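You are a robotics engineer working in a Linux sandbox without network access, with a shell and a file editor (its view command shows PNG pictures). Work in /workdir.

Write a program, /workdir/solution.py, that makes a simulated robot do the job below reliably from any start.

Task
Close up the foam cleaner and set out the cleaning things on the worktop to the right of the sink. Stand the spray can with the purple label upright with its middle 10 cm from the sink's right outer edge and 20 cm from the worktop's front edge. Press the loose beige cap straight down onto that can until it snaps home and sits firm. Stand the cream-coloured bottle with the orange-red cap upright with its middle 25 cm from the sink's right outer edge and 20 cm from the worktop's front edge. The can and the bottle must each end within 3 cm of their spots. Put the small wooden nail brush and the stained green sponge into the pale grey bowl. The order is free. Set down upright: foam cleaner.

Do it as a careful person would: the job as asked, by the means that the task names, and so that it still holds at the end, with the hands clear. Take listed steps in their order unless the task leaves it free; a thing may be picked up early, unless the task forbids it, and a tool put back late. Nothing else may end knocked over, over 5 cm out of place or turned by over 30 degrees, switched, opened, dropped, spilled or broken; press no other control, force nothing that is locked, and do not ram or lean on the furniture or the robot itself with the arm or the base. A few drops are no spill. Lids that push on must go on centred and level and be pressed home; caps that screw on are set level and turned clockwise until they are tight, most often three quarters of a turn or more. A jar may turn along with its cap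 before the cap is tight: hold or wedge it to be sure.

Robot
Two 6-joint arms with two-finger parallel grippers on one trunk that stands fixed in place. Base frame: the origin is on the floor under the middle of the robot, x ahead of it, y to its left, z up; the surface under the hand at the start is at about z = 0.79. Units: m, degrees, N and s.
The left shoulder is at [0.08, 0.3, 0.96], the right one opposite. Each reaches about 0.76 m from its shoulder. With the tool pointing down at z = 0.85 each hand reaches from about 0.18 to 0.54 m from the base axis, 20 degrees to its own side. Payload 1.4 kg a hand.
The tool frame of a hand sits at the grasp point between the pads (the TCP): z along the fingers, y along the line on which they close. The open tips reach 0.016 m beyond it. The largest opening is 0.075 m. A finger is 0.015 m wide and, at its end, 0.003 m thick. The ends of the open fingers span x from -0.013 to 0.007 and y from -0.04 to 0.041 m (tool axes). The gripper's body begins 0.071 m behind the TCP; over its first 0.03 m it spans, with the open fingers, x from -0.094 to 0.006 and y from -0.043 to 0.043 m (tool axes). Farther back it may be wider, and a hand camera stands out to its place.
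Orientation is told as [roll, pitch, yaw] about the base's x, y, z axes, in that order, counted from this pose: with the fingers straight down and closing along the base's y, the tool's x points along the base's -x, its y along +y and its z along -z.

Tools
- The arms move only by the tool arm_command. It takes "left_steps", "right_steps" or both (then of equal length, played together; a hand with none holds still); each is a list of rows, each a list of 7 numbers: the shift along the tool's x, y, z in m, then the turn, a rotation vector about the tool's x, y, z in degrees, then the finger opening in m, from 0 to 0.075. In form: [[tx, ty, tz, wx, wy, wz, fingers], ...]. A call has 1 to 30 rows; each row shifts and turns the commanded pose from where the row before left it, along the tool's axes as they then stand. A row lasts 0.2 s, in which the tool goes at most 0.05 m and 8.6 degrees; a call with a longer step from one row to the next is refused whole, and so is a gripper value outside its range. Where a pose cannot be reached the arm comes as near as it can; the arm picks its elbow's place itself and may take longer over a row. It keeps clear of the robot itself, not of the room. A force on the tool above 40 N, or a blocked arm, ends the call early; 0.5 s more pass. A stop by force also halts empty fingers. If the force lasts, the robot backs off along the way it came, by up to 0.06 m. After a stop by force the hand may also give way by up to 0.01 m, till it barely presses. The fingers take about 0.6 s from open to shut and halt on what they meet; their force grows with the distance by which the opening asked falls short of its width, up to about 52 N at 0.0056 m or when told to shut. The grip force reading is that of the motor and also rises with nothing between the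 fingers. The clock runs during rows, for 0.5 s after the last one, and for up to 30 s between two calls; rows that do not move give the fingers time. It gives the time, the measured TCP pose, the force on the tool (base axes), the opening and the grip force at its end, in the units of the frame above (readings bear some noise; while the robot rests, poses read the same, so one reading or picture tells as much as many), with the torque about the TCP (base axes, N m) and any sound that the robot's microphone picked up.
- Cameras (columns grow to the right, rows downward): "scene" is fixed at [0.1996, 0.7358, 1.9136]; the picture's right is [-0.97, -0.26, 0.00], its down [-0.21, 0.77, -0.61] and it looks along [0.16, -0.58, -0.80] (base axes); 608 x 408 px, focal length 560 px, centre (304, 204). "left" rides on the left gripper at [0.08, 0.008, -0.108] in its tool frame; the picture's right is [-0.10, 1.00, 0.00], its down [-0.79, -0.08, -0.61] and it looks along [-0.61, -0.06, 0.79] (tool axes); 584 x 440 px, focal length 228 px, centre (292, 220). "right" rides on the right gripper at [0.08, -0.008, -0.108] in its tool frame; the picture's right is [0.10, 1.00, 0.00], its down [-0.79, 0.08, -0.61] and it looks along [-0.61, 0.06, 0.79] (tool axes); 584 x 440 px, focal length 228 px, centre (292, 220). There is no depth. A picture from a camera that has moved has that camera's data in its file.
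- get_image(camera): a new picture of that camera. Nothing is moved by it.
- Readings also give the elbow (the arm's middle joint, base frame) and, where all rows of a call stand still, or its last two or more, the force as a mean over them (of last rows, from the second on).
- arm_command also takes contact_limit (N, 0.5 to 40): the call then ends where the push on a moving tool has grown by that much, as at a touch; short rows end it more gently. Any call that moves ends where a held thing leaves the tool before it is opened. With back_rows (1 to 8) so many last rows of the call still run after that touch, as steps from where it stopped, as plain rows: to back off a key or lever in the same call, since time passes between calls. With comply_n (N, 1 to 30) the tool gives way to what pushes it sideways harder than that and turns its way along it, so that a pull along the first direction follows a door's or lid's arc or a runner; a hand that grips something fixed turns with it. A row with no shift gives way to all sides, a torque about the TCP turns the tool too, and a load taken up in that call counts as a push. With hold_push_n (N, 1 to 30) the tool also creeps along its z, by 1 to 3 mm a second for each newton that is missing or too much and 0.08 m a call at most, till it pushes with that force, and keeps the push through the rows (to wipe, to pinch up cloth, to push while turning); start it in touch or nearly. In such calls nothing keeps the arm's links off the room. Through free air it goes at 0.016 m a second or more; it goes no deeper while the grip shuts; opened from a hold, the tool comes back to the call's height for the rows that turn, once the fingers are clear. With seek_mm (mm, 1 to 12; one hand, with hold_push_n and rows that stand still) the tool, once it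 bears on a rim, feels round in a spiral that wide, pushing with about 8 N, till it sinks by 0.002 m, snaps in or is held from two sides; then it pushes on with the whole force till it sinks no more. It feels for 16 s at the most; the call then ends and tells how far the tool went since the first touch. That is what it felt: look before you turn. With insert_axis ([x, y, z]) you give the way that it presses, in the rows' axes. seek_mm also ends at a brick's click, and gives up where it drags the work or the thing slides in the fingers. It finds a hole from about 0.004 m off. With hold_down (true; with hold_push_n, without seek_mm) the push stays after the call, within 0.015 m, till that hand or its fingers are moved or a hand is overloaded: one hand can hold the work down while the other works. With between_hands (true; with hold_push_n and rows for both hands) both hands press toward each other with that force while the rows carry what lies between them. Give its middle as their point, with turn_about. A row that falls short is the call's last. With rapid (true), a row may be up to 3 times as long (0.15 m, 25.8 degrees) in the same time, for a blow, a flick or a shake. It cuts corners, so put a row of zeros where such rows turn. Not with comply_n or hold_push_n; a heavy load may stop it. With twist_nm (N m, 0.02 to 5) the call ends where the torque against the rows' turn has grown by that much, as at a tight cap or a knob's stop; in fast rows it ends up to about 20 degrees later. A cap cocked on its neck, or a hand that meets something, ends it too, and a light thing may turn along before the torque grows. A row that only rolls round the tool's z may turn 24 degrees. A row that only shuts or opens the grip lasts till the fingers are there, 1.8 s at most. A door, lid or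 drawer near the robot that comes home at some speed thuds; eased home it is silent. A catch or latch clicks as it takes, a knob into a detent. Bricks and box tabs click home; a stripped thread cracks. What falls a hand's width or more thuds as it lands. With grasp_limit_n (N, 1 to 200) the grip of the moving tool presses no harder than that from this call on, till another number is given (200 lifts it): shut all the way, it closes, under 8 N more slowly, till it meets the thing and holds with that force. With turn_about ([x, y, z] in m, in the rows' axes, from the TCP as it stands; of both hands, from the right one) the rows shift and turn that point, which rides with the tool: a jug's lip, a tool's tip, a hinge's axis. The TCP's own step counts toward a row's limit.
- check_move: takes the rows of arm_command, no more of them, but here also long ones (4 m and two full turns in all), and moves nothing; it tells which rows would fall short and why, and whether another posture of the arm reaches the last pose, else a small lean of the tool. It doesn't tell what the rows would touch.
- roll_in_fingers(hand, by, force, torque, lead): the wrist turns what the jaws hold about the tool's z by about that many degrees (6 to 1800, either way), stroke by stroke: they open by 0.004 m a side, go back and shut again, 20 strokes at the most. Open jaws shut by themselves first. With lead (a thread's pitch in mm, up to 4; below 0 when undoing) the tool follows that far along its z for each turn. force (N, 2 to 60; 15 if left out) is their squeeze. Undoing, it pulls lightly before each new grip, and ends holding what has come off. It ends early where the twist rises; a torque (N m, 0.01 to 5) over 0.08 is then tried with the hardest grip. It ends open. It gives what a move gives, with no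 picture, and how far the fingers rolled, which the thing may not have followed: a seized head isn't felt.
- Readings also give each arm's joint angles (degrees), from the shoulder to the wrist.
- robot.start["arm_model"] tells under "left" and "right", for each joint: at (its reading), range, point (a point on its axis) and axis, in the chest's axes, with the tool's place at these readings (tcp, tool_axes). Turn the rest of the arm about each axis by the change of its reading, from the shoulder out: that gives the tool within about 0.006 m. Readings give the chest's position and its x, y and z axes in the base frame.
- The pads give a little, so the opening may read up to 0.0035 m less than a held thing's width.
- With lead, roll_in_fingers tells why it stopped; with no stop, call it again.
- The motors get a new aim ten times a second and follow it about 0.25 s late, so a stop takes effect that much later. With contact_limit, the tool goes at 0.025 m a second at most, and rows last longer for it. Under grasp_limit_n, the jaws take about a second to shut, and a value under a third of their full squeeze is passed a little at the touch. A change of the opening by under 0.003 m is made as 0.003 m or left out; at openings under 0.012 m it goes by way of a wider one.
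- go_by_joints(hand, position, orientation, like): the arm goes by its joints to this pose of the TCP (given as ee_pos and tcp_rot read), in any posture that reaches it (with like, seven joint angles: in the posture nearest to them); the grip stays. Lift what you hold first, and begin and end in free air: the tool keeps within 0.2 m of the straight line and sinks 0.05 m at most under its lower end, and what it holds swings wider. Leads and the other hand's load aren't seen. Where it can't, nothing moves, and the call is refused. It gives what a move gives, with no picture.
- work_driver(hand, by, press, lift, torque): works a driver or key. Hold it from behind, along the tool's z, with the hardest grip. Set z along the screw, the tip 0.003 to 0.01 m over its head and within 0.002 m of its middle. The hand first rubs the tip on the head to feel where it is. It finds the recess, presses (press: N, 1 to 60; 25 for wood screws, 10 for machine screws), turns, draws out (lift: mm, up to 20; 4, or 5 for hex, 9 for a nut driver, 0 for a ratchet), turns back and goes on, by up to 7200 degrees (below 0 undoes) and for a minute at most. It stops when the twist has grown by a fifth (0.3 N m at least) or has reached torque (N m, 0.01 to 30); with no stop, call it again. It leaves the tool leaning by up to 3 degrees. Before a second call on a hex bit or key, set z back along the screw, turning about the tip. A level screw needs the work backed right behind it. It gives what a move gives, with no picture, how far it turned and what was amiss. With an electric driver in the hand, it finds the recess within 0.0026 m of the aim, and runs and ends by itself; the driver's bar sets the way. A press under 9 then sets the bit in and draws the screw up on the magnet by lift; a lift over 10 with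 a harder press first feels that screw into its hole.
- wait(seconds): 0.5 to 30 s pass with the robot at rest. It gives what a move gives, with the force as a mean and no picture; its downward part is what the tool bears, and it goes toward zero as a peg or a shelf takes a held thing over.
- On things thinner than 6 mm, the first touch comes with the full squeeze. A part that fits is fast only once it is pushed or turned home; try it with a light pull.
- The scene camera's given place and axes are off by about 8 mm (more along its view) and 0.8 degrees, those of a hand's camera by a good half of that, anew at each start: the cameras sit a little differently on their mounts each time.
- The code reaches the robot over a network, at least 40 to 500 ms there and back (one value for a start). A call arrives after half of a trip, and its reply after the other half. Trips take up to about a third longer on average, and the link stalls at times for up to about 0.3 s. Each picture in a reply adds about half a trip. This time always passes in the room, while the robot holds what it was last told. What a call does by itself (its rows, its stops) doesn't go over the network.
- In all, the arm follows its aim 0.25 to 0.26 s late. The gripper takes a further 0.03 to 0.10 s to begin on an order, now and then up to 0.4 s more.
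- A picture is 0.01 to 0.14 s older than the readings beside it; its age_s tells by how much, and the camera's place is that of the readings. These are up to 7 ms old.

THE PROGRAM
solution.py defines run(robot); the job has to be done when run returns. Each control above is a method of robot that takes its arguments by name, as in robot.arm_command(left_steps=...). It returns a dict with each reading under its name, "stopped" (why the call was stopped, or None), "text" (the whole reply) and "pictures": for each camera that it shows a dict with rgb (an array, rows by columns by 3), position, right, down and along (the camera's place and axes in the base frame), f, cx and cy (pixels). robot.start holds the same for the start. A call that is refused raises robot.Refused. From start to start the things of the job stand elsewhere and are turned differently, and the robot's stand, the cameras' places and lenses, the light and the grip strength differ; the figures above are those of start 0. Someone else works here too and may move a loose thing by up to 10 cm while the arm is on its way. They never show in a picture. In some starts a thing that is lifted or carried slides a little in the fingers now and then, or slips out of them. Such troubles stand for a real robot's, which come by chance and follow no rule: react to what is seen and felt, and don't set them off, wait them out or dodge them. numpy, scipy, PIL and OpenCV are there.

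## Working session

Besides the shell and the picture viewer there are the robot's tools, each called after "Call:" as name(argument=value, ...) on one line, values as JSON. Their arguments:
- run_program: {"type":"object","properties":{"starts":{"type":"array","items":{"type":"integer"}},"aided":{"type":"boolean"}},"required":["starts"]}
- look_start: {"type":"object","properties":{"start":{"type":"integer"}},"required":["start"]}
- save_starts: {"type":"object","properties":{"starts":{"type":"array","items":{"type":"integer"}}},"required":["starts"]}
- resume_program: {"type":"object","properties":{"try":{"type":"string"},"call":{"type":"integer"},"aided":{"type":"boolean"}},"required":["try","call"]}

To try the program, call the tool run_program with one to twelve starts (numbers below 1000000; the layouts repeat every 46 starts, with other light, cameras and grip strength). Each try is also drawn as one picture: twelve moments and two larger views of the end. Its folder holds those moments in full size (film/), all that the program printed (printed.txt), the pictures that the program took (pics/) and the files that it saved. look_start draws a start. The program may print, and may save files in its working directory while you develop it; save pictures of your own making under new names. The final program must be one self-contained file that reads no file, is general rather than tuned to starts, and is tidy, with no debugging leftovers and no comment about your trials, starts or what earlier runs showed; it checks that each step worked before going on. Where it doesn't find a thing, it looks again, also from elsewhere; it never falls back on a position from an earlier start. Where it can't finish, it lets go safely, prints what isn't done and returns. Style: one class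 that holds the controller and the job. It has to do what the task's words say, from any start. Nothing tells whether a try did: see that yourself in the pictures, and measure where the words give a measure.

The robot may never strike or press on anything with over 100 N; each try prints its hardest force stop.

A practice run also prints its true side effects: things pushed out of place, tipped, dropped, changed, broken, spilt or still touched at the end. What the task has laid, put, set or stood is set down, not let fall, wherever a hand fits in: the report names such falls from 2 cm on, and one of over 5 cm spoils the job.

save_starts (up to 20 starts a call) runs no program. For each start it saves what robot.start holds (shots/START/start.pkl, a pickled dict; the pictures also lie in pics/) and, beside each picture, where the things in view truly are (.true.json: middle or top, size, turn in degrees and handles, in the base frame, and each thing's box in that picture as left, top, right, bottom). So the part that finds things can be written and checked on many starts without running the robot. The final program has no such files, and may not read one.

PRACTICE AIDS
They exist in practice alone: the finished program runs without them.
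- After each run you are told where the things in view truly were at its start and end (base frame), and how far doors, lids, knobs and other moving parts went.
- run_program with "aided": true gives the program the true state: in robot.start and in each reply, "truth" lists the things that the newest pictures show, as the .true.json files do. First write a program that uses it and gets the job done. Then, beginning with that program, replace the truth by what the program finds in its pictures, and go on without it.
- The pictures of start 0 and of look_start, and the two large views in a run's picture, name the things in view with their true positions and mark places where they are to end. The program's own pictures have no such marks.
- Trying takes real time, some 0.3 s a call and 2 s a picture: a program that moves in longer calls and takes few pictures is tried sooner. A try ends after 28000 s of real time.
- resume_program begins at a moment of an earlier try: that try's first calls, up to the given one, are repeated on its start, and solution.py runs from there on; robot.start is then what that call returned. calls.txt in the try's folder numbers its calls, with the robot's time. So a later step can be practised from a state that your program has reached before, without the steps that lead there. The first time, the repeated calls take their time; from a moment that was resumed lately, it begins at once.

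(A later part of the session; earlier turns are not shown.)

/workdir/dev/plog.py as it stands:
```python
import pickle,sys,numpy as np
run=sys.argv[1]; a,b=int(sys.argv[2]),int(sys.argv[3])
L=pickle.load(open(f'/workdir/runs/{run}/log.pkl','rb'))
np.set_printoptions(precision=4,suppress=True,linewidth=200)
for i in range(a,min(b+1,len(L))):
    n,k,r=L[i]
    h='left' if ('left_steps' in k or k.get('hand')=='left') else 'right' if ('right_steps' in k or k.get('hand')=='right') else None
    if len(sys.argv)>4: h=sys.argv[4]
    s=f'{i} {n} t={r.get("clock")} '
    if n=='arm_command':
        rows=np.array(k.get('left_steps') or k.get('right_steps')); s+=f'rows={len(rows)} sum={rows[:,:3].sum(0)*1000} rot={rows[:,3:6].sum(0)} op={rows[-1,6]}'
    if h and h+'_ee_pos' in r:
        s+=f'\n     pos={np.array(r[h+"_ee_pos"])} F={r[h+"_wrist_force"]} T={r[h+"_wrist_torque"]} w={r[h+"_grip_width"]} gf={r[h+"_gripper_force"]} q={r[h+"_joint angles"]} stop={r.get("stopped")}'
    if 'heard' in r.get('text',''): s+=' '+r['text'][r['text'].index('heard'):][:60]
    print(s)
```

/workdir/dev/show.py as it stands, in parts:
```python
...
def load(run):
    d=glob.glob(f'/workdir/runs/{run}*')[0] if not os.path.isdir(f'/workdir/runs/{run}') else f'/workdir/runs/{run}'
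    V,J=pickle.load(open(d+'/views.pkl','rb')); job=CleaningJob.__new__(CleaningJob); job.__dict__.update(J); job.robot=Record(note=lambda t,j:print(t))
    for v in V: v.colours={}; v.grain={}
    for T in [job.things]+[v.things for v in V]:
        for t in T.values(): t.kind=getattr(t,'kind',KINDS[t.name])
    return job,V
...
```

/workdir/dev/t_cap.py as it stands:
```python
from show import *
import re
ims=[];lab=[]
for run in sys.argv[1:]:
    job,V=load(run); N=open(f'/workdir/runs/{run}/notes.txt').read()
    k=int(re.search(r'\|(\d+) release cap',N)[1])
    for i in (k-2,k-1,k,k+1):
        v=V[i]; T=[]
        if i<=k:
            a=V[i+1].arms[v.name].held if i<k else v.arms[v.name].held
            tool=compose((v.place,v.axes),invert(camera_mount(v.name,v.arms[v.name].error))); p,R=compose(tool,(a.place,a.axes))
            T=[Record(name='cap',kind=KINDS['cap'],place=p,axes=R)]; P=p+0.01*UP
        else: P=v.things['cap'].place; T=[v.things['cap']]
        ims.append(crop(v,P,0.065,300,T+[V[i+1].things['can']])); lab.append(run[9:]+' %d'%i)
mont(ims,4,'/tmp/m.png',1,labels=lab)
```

View /tmp/m.png

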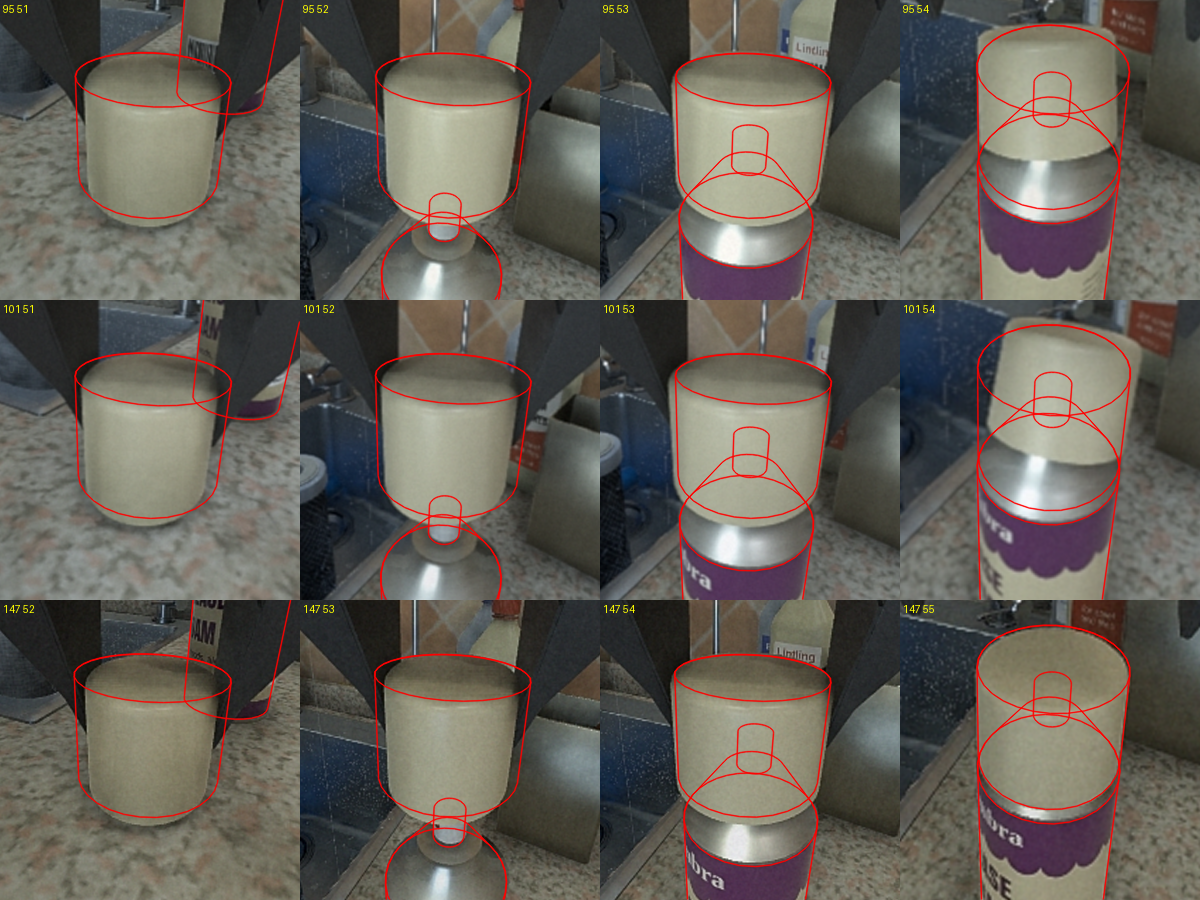

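```bash
cd /workdir; for f in runs/016_*/notes.txt runs/019_*/notes.txt runs/020_*/notes.txt; do echo "${f:5:13} $(sed -n '/grip cap/,/release cap/p' $f | grep 'held cap' | sed -n 3p | cut -d' ' -f4- | sed -E 's/ +/ /g') $(grep -m1 'grip cap' $f | cut -d'[' -f2 | cut -c1-4) $(grep -B2 -m1 'release cap' $f | grep lower | awk '{printf "%s ",$4}')"; done; python3 dev/plog.py 020_start95 158 172 | cut -c1-200
cat > dev/mkreplay.py <<'EOF'
# mkreplay.py RUN first last : solution.py that repeats the logged calls first..last and prints the true cap and can after each
import sys,pickle
log=pickle.load(open(f'/workdir/runs/{sys.argv[1]}/log.pkl','rb'))
calls=[(n,k) for n,k,r in log[int(sys.argv[2]):int(sys.argv[3])+1] if n!='get_image']
open('/workdir/solution.py','w').write('CALLS=%r\n'%calls+'''
def run(robot):
    for i,(n,k) in enumerate([(None,None)]+CALLS):
        r=getattr(robot,n)(**k) if n else robot.start
        T=robot.get_image(camera='right')['truth']; T=T['things'] if isinstance(T,dict) else T
        print(i,r.get('right_grip_width'),[{a:b for a,b in t.items() if a not in('name','box','size')} for t in T if t['name'] in('foam can cap','foam cleaner can')])
''')
EOF
python3 dev/mkreplay.py 020_start95 160 171; sed -n 158,172p runs/020_start95/calls.txt
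```

```text
016_start63/n 58.70 [-2.2 -0.7 0.9] 31.61 0.27 slid [-4.3 -1.4 1.7] 1.95 42.79 0.37 62.  4.10 4.73 
016_start64/n 60.70 [-1.8 1.3 0.5] 37.68 0.32 slid [-3.6 2.7 1.5] 0.84 41.77 0.35 62.  5.39 5.68 
016_start65/n 59.50 [-2.2 -1.1 0.7] 38.59 0.32 slid [-2.1 -1. 0.7] 1.06 39.74 0.33 62.  2.37 4.19 
016_start66/n 60.50 [-1.7 1.3 0.5] 34.59 0.27 slid [-3.5 2.6 1.5] 1.88 43.85 0.35 62.  1.12 2.66 
016_start67/n 59.80 [-1.9 0.9 1. ] 21.82 0.18 slid [-5. 2.5 1.9] 1.88 41.01 0.34 62.  -2.07 2.56 
016_start68/n 60.60 [-2.3 1.6 0.8] 33.05 0.26 slid [-5. 3.3 2.6] 0.28 43.86 0.35 62.  1.23 2.53 
016_start69/n 59.50 [-2.2 1.8 0.9] 38.41 0.33 slid [-2.7 2.2 1.6] 0.43 39.56 0.34 62.  -0.60 1.30 
016_start70/n 59.70 [-2.2 -0.9 0.6] 34.70 0.30 slid [-5.5 -2.2 2.4] 0.17 40.59 0.35 62.  5.80 5.60 
016_start71/n 59.60 [-1.9 0.8 0.3] 30.71 0.26 slid [-4.5 2. 1.5] 1.06 39.81 0.34 62.  1.95 2.95 
016_start72/n 58.80 [-2.1 -0.6 0.3] 35.45 0.30 slid [-4.8 -1.3 1.6] 0.70 39.69 0.34 62.  -0.31 2.91 
016_start73/n 60.70 [-2.4 1.4 0.8] 36.71 0.31 slid [-5.1 3. 2.3] 0.12 43.96 0.37 62.  -1.19 2.21 
016_start74/n 59.40 [-1.9 -0.7 0.3] 36.50 0.31 slid [-5.1 -2. 1.5] 0.04 43.80 0.36 62.  0.64 3.06 
019_start75/n 58.90 [-2. 1.4 0. ] 36.41 0.32 slid [-4.1 2.9 1.2] 0.54 39.50 0.35 62.  -0.63 3.11 
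019_start76/n 59.10 [-1.9 -0.9 0.3] 27.63 0.23 slid [-4.5 -2.2 1.5] 1.15 37.41 0.32 62.  1.34 1.31 
019_start77/n 60.80 [-0.6 0.3 1.8] 19.52 0.15 slid [-6.9 3.5 3.7] 2.56 42.30 0.33 62.  -1.45 3.46 
019_start78/n 60.50 [-1.6 -1.2 0.3] 28.84 0.24 slid [-4.3 -3.3 1.8] 1.51 37.72 0.31 62.  2.69 3.89 
019_start79/n 59.00 [-2.1 1. 0.7] 25.84 0.21 slid [-5.2 2.5 1.7] 1.98 44.90 0.37 62.  0.62 4.31 
019_start80/n 60.50 [-2.2 -1.1 0.5] 33.30 0.28 slid [-3.6 -1.9 1.1] 0.29 36.29 0.30 62.  4.35 3.78 
019_start81/n 60.50 [-2. 1.3 0.8] 41.30 0.34 slid [-3.3 2. 1.4] 0.14 43.56 0.36 62.  1.95 4.24 
019_start82/n 59.80 [-2.3 -0.9 0.5] 35.96 0.30 slid [-4.7 -1.8 1.6] 0.60 41.56 0.34 62.  2.66 3.90 
019_start83/n 59.10 [-2. -0.8 0.3] 26.60 0.23 slid [-7.2 -2.9 2.1] 0.23 41.22 0.35 62.  0.65 3.78 
019_start85/n 59.20 [-2.5 -0.7 0.8] 31.62 0.26 slid [-5.5 -1.6 2.3] 0.33 42.87 0.35 62.  1.62 3.10 
019_start95/n 52.60 [ 2.5 1.5 -0.1] 27.33 0.25 slid [ 7.7 4.8 -2.3] 1.55 34.26 0.32 62.  1.81 
020_start101/ 59.60 [-1.9 -0.9 0.3] 29.54 0.25 slid [-4.5 -2.2 1.5] 1.44 39.65 0.34 62.  2.90 3.42 
020_start141/ 59.30 [-1.8 -0.9 0.3] 29.83 0.25 slid [-4.4 -2.2 1.5] 0.77 39.18 0.33 62.  1.39 2.50 
020_start147/ 58.20 [-2.3 -0.6 0.8] 34.47 0.29 slid [-4.8 -1.2 1.5] 0.80 44.02 0.37 62.  -0.09 2.82 
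020_start84/n 58.90 [-2.8 -0.9 0.8] 34.49 0.30 slid [-6.2 -1.9 2.3] 1.13 41.95 0.36 62.  -0.56 2.29 
020_start86/n 58.80 [-2.8 0.8 0.8] 29.66 0.25 slid [-6.1 1.8 2.4] 0.91 38.40 0.32 62.  -0.69 1.43 
020_start87/n 59.20 [-2.2 0.7 0.7] 29.80 0.25 slid [-5. 1.7 2.1] 1.94 41.50 0.34 62.  -0.80 2.45 
020_start88/n 59.80 [-2.2 -1. 0.5] 29.15 0.25 slid [-5.5 -2.4 1.7] 0.32 40.76 0.34 62.  2.74 4.03 
020_start89/n 59.90 [-2.3 1.7 0.8] 34.38 0.28 slid [-3.7 2.8 2. ] 0.15 40.09 0.33 62.  1.68 2.68 
020_start90/n 60.10 [-2. -0.9 0.3] 33.37 0.29 slid [-4.6 -2. 1.5] 0.93 40.55 0.34 62.  0.55 2.00 
020_start91/n 59.30 [-2.1 -1. 0.9] 36.87 0.32 slid [-3.2 -1.6 1.2] 0.74 38.78 0.33 62.  2.44 2.39 
020_start95/n 58.90 [-2.3 -0.8 0.8] 33.35 0.28 slid [-5.4 -1.9 2.3] 0.59 42.38 0.36 62.  0.04 1.15 
158 arm_command t=284.0 rows=4 sum=[ -8.8199  -0.6855 -17.7251] rot=[-0.0944 -0.3846  0.067 ] op=0.0
     pos=[ 0.3541 -0.0818  0.8343] F=[-0.7, 1.0, -3.1] T=[0.04, -0.06, 0.0] w=0.0499 gf=2.7 q=[38.9, 16.4, 0.0, 122.2, 16.2, 99.2, 15.9] stop=None
159 get_image t=None 
160 arm_command t=290.3 rows=23 sum=[-164.4418  -64.5295 -104.6027] rot=[-1.1866 -0.4196 -2.8844] op=0.0
     pos=[ 0.4685 -0.096   1.0129] F=[-5.3, -2.1, -2.3] T=[0.0, -0.09, -0.1] w=0.0499 gf=2.7 q=[27.4, 25.5, 0.0, 67.5, 58.7, 93.1, 2.5] stop=None
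161 get_image t=None 
162 arm_command t=292.4 rows=4 sum=[5.554  1.1847 7.9526] rot=[ 0.2906 -1.9928 -0.0491] op=0.0
     pos=[ 0.4691 -0.0952  0.9978] F=[5.2, 2.8, 1.9] T=[-0.05, 0.05, -0.03] w=0.0499 gf=2.7 q=[27.5, 24.4, 0.0, 72.8, 53.9, 93.1, 2.6] stop=None
163 arm_command t=294.8 rows=6 sum=[12.2748  1.663  21.7702] rot=[ 0.0005 -0.0044  0.0063] op=0.0
     pos=[ 0.4687 -0.0936  0.9738] F=[8.2, 3.3, 2.7] T=[0.06, 0.14, 0.0] w=0.0589 gf=7.4 q=[27.7, 23.6, 0.0, 79.5, 47.4, 93.1, 2.6] stop=None
164 get_image t=None 
165 arm_command t=296.9 rows=4 sum=[ 7.7791  0.6814 19.1385] rot=[-0.2134  1.8328  0.0376] op=0.0
     pos=[ 0.4712 -0.0931  0.9636] F=[-0.1, 0.7, 1.3] T=[-0.02, 0.05, 0.02] w=0.0589 gf=6.1 q=[27.5, 24.8, 0.0, 80.0, 46.3, 93.0, 2.6] stop=None
166 arm_command t=297.9 rows=2 sum=[ 1.1534 -0.0722  1.8251] rot=[0.067  0.4495 0.1426] op=0.0
     pos=[ 0.4713 -0.0935  0.9605] F=[-1.9, 0.3, 0.5] T=[-0.02, -0.04, -0.03] w=0.0589 gf=5.9 q=[27.5, 25.1, 0.0, 80.1, 46.2, 92.9, 2.6] stop=None
167 arm_command t=299.0 rows=2 sum=[2.3698 0.3068 4.383 ] rot=[-0.0001 -0.0054 -0.001 ] op=0.0
     pos=[ 0.4711 -0.0932  0.9561] F=[1.3, 0.6, 2.3] T=[-0.08, 0.07, -0.03] w=0.0589 gf=5.9 q=[27.5, 25.2, 0.0, 81.0, 45.3, 92.9, 2.6] stop=None
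168 arm_command t=300.1 rows=2 sum=[2.3729 0.3067 4.384 ] rot=[-0.0001 -0.0051 -0.001 ] op=0.0
     pos=[ 0.4722 -0.0928  0.9522] F=[3.4, 1.8, 3.4] T=[-0.08, 0.14, -0.02] w=0.0589 gf=6.6 q=[27.5, 25.2, 0.0, 81.9, 44.1, 92.9, 2.6] stop=None
169 arm_command t=301.2 rows=2 sum=[ 0.5238 -0.0008  0.2668] rot=[ 0.0019  0.1131 -0.0052] op=0.0
     pos=[ 0.4721 -0.0924  0.9521] F=[0.7, 0.6, 1.8] T=[-0.04, 0.11, 0.0] w=0.0589 gf=5.8 q=[27.5, 25.2, 0.0, 81.9, 44.1, 92.9, 2.6] stop=None
170 arm_command t=302.5 rows=2 sum=[0. 0. 0.] rot=[0. 0. 0.] op=0.075
     pos=[ 0.472  -0.0923  0.9519] F=[-1.0, 0.2, 1.0] T=[0.02, 0.01, -0.01] w=0.0749 gf=0.2 q=[27.6, 25.2, 0.0, 81.9, 44.1, 92.9, 2.6] stop=None
171 arm_command t=306.0 rows=14 sum=[ -6.265    0.0964 -94.5806] rot=[ 0.2624 -1.0484  0.2177] op=0.075
     pos=[ 0.4358 -0.1091  1.0211] F=[1.2, -0.6, -1.5] T=[0.01, -0.05, 0.04] w=0.0749 gf=0.2 q=[27.8, 17.5, 0.0, 76.5, 58.1, 93.0, 3.0] stop=None
172 get_image t=None 
158 284.0 s arm_command
159 284.2 s get_image
160 290.3 s arm_command
161 290.4 s get_image
162 292.4 s arm_command
163 294.8 s arm_command
164 294.9 s get_image
165 296.9 s arm_command
166 297.9 s arm_command
167 299.0 s arm_command
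168 300.1 s arm_command
169 301.2 s arm_command
170 302.5 s arm_command
171 306.0 s arm_command
172 306.1 s get_image
```

```bash
cd /workdir; ls; ls dev dev/src 2>/dev/null; ls src 2>/dev/null; cat dev/build.sh; wc -l src/*.py
```

```text
dev
pics
runs
shots
solution.py
src
start0
dev:
ba.py
build.sh
devbase.py
ed.py
exp3.py
exp4.py
explore1.py
explore2.py
fake.py
fitkin.py
hook_drop.py
hook_scatter.py
kin.py
maps
meas.py
meas2.py
mkreplay.py
mont.py
offl.py
plog.py
prog.py
rec.py
show.py
src_v1
src_v2
src_v3
src_v4
sumup.sh
t_cal.py
t_cap.py
t_col.py
t_drops.py
t_fallen.py
t_fallen2.py
t_fallen3.py
t_gap.py
t_gl.py
t_h2.py
t_h3.py
t_held.py
t_held2.py
t_held3.py
t_holder.py
t_inb.py
t_load.py
t_occ.py
t_search.py
t_stick.py
t_there.py
t_way.py
tab.py
vis.py
00_head.py
10_geom.py
15_shapes.py
16_kinds.py
20_class.py
30_calib.py
40_see.py
45_things.py
50_move.py
55_find.py
60_hand.py
70_job.py
90_run.py
#!/bin/bash
# dev build by default; "final" strips the development lines; "hook FILE" adds an experiment
cd /workdir; cat src/*.py > dev/prog.py
if [ "$1" = final ]; then grep -v '#DEV$' dev/prog.py > solution.py
elif [ "$1" = hook ]; then cat dev/prog.py dev/$2 dev/rec.py > solution.py
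else cat dev/prog.py dev/rec.py > solution.py; fi
   66 src/00_head.py
  235 src/10_geom.py
   30 src/15_shapes.py
  189 src/16_kinds.py
   48 src/20_class.py
  253 src/30_calib.py
   34 src/40_see.py
  190 src/45_things.py
  150 src/50_move.py
  126 src/55_find.py
  218 src/60_hand.py
  207 src/70_job.py
    4 src/90_run.py
 1750 total
```

```bash
cd /workdir; cat dev/mkreplay.py; cat solution.py | head -80
```

```text
# mkreplay.py RUN first last : solution.py that repeats the logged calls first..last and prints the true cap and can after each
import sys,pickle
log=pickle.load(open(f'/workdir/runs/{sys.argv[1]}/log.pkl','rb'))
calls=[(n,k) for n,k,r in log[int(sys.argv[2]):int(sys.argv[3])+1] if n!='get_image']
open('/workdir/solution.py','w').write('CALLS=%r\n'%calls+'''
def run(robot):
    for i,(n,k) in enumerate([(None,None)]+CALLS):
        r=getattr(robot,n)(**k) if n else robot.start
        T=robot.get_image(camera='right')['truth']; T=T['things'] if isinstance(T,dict) else T
        print(i,r.get('right_grip_width'),[{a:b for a,b in t.items() if a not in('name','box','size')} for t in T if t['name'] in('foam can cap','foam cleaner can')])
''')
CALLS=[('arm_command', {'right_steps': [[0.00023008628589549218, 0.000584629573955664, -0.0004656258637694144, 0.026805728644354543, 0.01031865000057288, -0.007640789925339091, 0.0], [-0.001989764942845973, 0.0006088994918087287, -0.002790671012818269, -0.09380052754667108, -0.04426950215737896, -0.17683081034544598, 0.0], [-0.003155812908846367, -0.0006690141271461225, -0.004720350803474993, -0.0725933244311174, -0.05979277213355395, -0.13715278614990206, 0.0], [-0.003616213057278994, -0.0013109325668596294, -0.006913301727752508, -0.13624597496555513, -0.06801898577577827, -0.261886205734732, 0.0], [-0.004055489548633995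, -0.0024974886349498626, -0.008791038432776843, -0.16365110461307916, -0.07238057075132624, -0.3180502872497776, 0.0], [-0.004489697121461189, -0.0034906593497991967, -0.010292273462683355, -0.19829087865479259, -0.07826249667082909, -0.38790541482783575, 0.0], [-0.005066823946189625, -0.0042902020861860235, -0.011502144091913524, -0.25048720558025733, -0.08894717901459664, -0.4909826709616882, 0.0], [-0.006006906562259662, -0.004756411083132489, -0.012174979245015871, -0.33989145708390744, -0.10975504140730394, -0.6637694707209347, 0.0], [-0.00848948814807815, -0.003762014710074618, -0.010949402073207604, -0.5240197323972497, -0.16280353976944295, -1.0097758623921325, 0.0], [-0.009928230439032681, 0.0006301854199217694, -0.003014983776932545, -0.24572009701836323, 0.7985387301688237, -0.840779162855629, 0.0], [-0.012022532223669113, -0.001802203320765694, -0.012202713648591712, 0.04162737879833711, -0.08769537093805216, 0.06874874208297446, 0.0], [-0.011267353629299204, -0.003749677803452478, -0.012733437494844901, 0.12029634302996053, -0.05708155126160468, 0.21495700633171141, 0.0], [-0.011534799592330502, -0.004861164136261975, -0.011807257444954478, 0.13652495913269594, -0.04828842713811707, 0.24417714841598745, 0.0], [-0.012213373915339831, -0.0056185823954911784, -0.00976842634263242, 0.13532876778730063, -0.04683528885862686, 0.24091264177702193, 0.0], [-0.013028946900131344, -0.00607211159439025, -0.006454423892741867, 0.12272056223214518, -0.04952067878318273, 0.21669580572304226, 0.0], [-0.013205374560218197, -0.0059416182230884185, -0.00194475511414538, 0.09705402386343913, -0.052552523685426004, 0.16909973868520167, 0.0], [-0.01210819816342723, -0.005128864327741789, 0.002226094267203438, 0.06484630543447649, -0.05148230132635386, 0.11047663584840682, 0.0],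 [-0.010081376004286935, -0.004021975656073595, 0.004436315393700818, 0.03855951952035102, -0.045323342312072155, 0.06341141057248531, 0.0], [-0.008103244201151383, -0.003094412869533214, 0.0049052269816795, 0.023115779909554275, -0.03770642799100193, 0.03626595503281719, 0.0], [-0.00625704964790974, -0.0023291529469334216, 0.004358925768943256, 0.014570667214093199, -0.029583437615904158, 0.02178193433945716, 0.0], [-0.004447121816354982, -0.001636111667121909, 0.003282700074755285, 0.009345383851206663, -0.021108726782664605, 0.01349238478644262, 0.0], [-0.0026992207588778516, -0.000989224613704598, 0.002030502787073618, 0.005488531502407032, -0.012791187719364607, 0.007789662620127616, 0.0], [-0.0009048928788026878, -0.0003313804807644205, 0.0006833321322827768, 0.0018325607189776311, -0.004278760570763627, 0.002586377243273484, 0.0]]}), ('arm_command', {'right_steps': [[0.000535355457480402, 0.0002533318132610374, 0.0012818884762531013, 0.03466485629364619, -0.6899704967768197, 0.023613897325218878, 0.0], [0.0012777373349975862, 0.0003196173308359085, 0.0008898175210912962, 0.09547170849726494, -0.804623003713237, -0.01723101567179774, 0.0], [0.00263718772675281, 0.0004295783017923549, 0.004092619381968587, 0.11348599196540121, -0.3523069854260444, -0.03923053075777892, 0.0], [0.0011036696737716234, 0.0001821949087099095, 0.0016882297627247578, 0.047004730308098874, -0.14588454920581945, -0.0162430873951609, 0.0]]}), ('arm_command', {'right_steps': [[0.0008509561450184, 0.00014329694694092954, 0.0015097749467605226, 0.0029588562288794507, 0.0027531478649116953, 0.004680898763419336, 0.0], [0.0022367408133201483, 0.0002980110095158195, 0.003972284951179295, -0.0005027126926423893, -0.001822460455547559, 0.0003455368646443656, 0.0], [0.0030586737177380474, 0.00040716769410487075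, 0.005427769182261288, -0.0006740177412049992, -0.0021469844827920505, 0.00045378704190245133, 0.0], [0.0030623847811803717, 0.0004072369004600729, 0.0054294256286444575, -0.0006594479677368711, -0.0017660075079201532, 0.0004332578911473416, 0.0], [0.0022441579972698467, 0.0002981499697722878, 0.003975605276992478, -0.00047354393028066174, -0.0010594848170127165, 0.00030442963377916434, 0.0], [0.0008219127148020311, 0.00010913324784245226, 0.0014553716133939298, -0.0001713853010583396, -0.00033964373749743274, 0.00010877467769075739, 0.0]]}), ('arm_command', {'right_steps': [[0.0020349357049676, 0.0002634590823703542, 0.004478600593884052, -0.003974353242367831, 0.5104984564950075, -0.011777912341179142, 0.0], [0.003706787809166223, 0.00025525340413679043, 0.008459493268928475, -0.07090678681480576, 0.9027968551616915, 0.0009382742552015688, 0.0], [0.0014471525588887202, 0.00011746868251705234, 0.0043822501434643835, -0.09796350894515854, 0.29663446463837007, 0.034223972866389514, 0.0], [0.0005902184534966048, 4.517149572785817e-05, 0.0018182030019825435, -0.04057821746693826, 0.12287222769978676, 0.014177215139306455, 0.0]]}), ('arm_command', {'right_steps': [[0.001153361457292501, -7.216910145774191e-05, 0.0018251186842010991, 0.0669562376927151, 0.4495194980197349, 0.1425889604372103, 0.0], [0.0, 0.0, 0.0, 0.0, 0.0, 0.0, 0.0]]}), ('arm_command', {'right_steps': [[0.001180972564526539, 0.00015698540319630805, 0.0021849260337988285, -0.00017687660243145684, -0.005197095658629201, -0.0009599564172811925, 0.0], [0.001188838067505249, 0.00014977815892125435, 0.002198047648485857, 4.517832492962114e-05, -0.00016462559506731035, -1.5421399845071427e-05, 0.0]]}), ('arm_command', {'right_steps': [[0.0011825527307341988, 0.00015689155431308777, 0.002185502677515827, -0.00017199661248922267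, -0.005027700544029656, -0.0009520404559921715, 0.0], [0.0011903092660899839, 0.00014977603118537797, 0.002198472059621981, 4.931246230044693e-05, -5.876494075678884e-05, -2.0442278128311643e-05, 0.0]]}), ('arm_command', {'right_steps': [[0.0002619321597830959, -3.498026411863364e-07, 0.00013336781319639446, 0.0009697779803594963, 0.05654517288991437, -0.0025940873190073966, 0.0], [0.0002618256955899678, -4.0422057467903727e-07, 0.00013346930934554635, 0.0009709874345624405, 0.05656967709466465, -0.0025839770797714684, 0.0]]}), ('arm_command', {'right_steps': [[0.0, 0.0, 0.0, 0.0, 0.0, 0.0, 0.075], [0.0, 0.0, 0.0, 0.0, 0.0, 0.0, 0.075]], 'grasp_limit_n': 40}), ('arm_command', {'right_steps': [[-0.0001520744719248901, 0.00011354784605943635, -0.0033659865742641237, -0.0031125816771717814, -0.07224704797896342, -0.01414512030959174, 0.075], [-0.0020075897517590757, 0.0001246423309212985, -0.009021321607443622, -0.02217274547208519, -0.4588075802812183, 0.023714071029131287, 0.075], [-0.0023811225847680806, 0.0005892858397838485, -0.00627195533054925, -0.019403148785049, -0.377416297513165, 0.020137271788881743, 0.075], [-0.0011337760635293792, 0.0002672300198508504, -0.007244557356450132, 0.018413750930010006, -0.17000079898657064, 0.06265983332490065, 0.075], [-8.936693745764668e-05, -8.148962227200185e-05, -0.00803005225455855, 0.05533722837245864, 0.001408757934830669, 0.10605208042524437, 0.075], [-9.505137896637095e-05, -0.00017929458050708336, -0.008948946305825767, 0.06282784863287712, 0.0016474711112432782, 0.01927269292070145, 0.075], [-9.459580803594658e-05, -0.00021925294153074537, -0.00941805322483058, 0.06748104768543825, 0.001901869412721803, 8.100868501318954e-05, 0.075], [-8.888202927992417e-05, -0.0002352876666719128, -0.009414156047637623, 0.06889459065690201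, 0.002099426590613051, 4.947921117978962e-05, 0.075], [-7.353016137157109e-05, -0.00014664259337804353, -0.008939423179534223, 0.03499259259452239, 0.0041157265254052645, 1.6324250379912612e-05, 0.075], [-5.523831823539549e-05, -4.50489003129273e-05, -0.008017118737448037, -0.00031844978967053035, 0.005949588764072969, -1.0011003403978316e-05, 0.075], [-4.205962423553533e-05, -3.809637799057075e-05, -0.0066924054006326505, -0.00024844998404855264, 0.0052499013196948925, -2.620477046634767e-05, 0.075], [-2.9166702795069277e-05, -2.8952022467443328e-05, -0.005033648789406375, -0.0001756051819682283, 0.004125184413057595, -3.1061091806356116e-05, 0.075], [-1.701242572449413e-05, -1.809805097230388e-05, -0.0031240314620917253, -0.00010383499430547717, 0.0026386021716358512, -2.4397900968714884e-05, 0.075], [-5.567687939245225e-06, -6.156783821320566e-06, -0.0010589032592269731, -3.4268058968726994e-05, 0.0009082287948370411, -9.184066437002284e-06, 0.075]]})]

def run(robot):
    for i,(n,k) in enumerate([(None,None)]+CALLS):
        r=getattr(robot,n)(**k) if n else robot.start
        T=robot.get_image(camera='right')['truth']; T=T['things'] if isinstance(T,dict) else T
        print(i,r.get('right_grip_width'),[{a:b for a,b in t.items() if a not in('name','box','size')} for t in T if t['name'] in('foam can cap','foam cleaner can')])
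```

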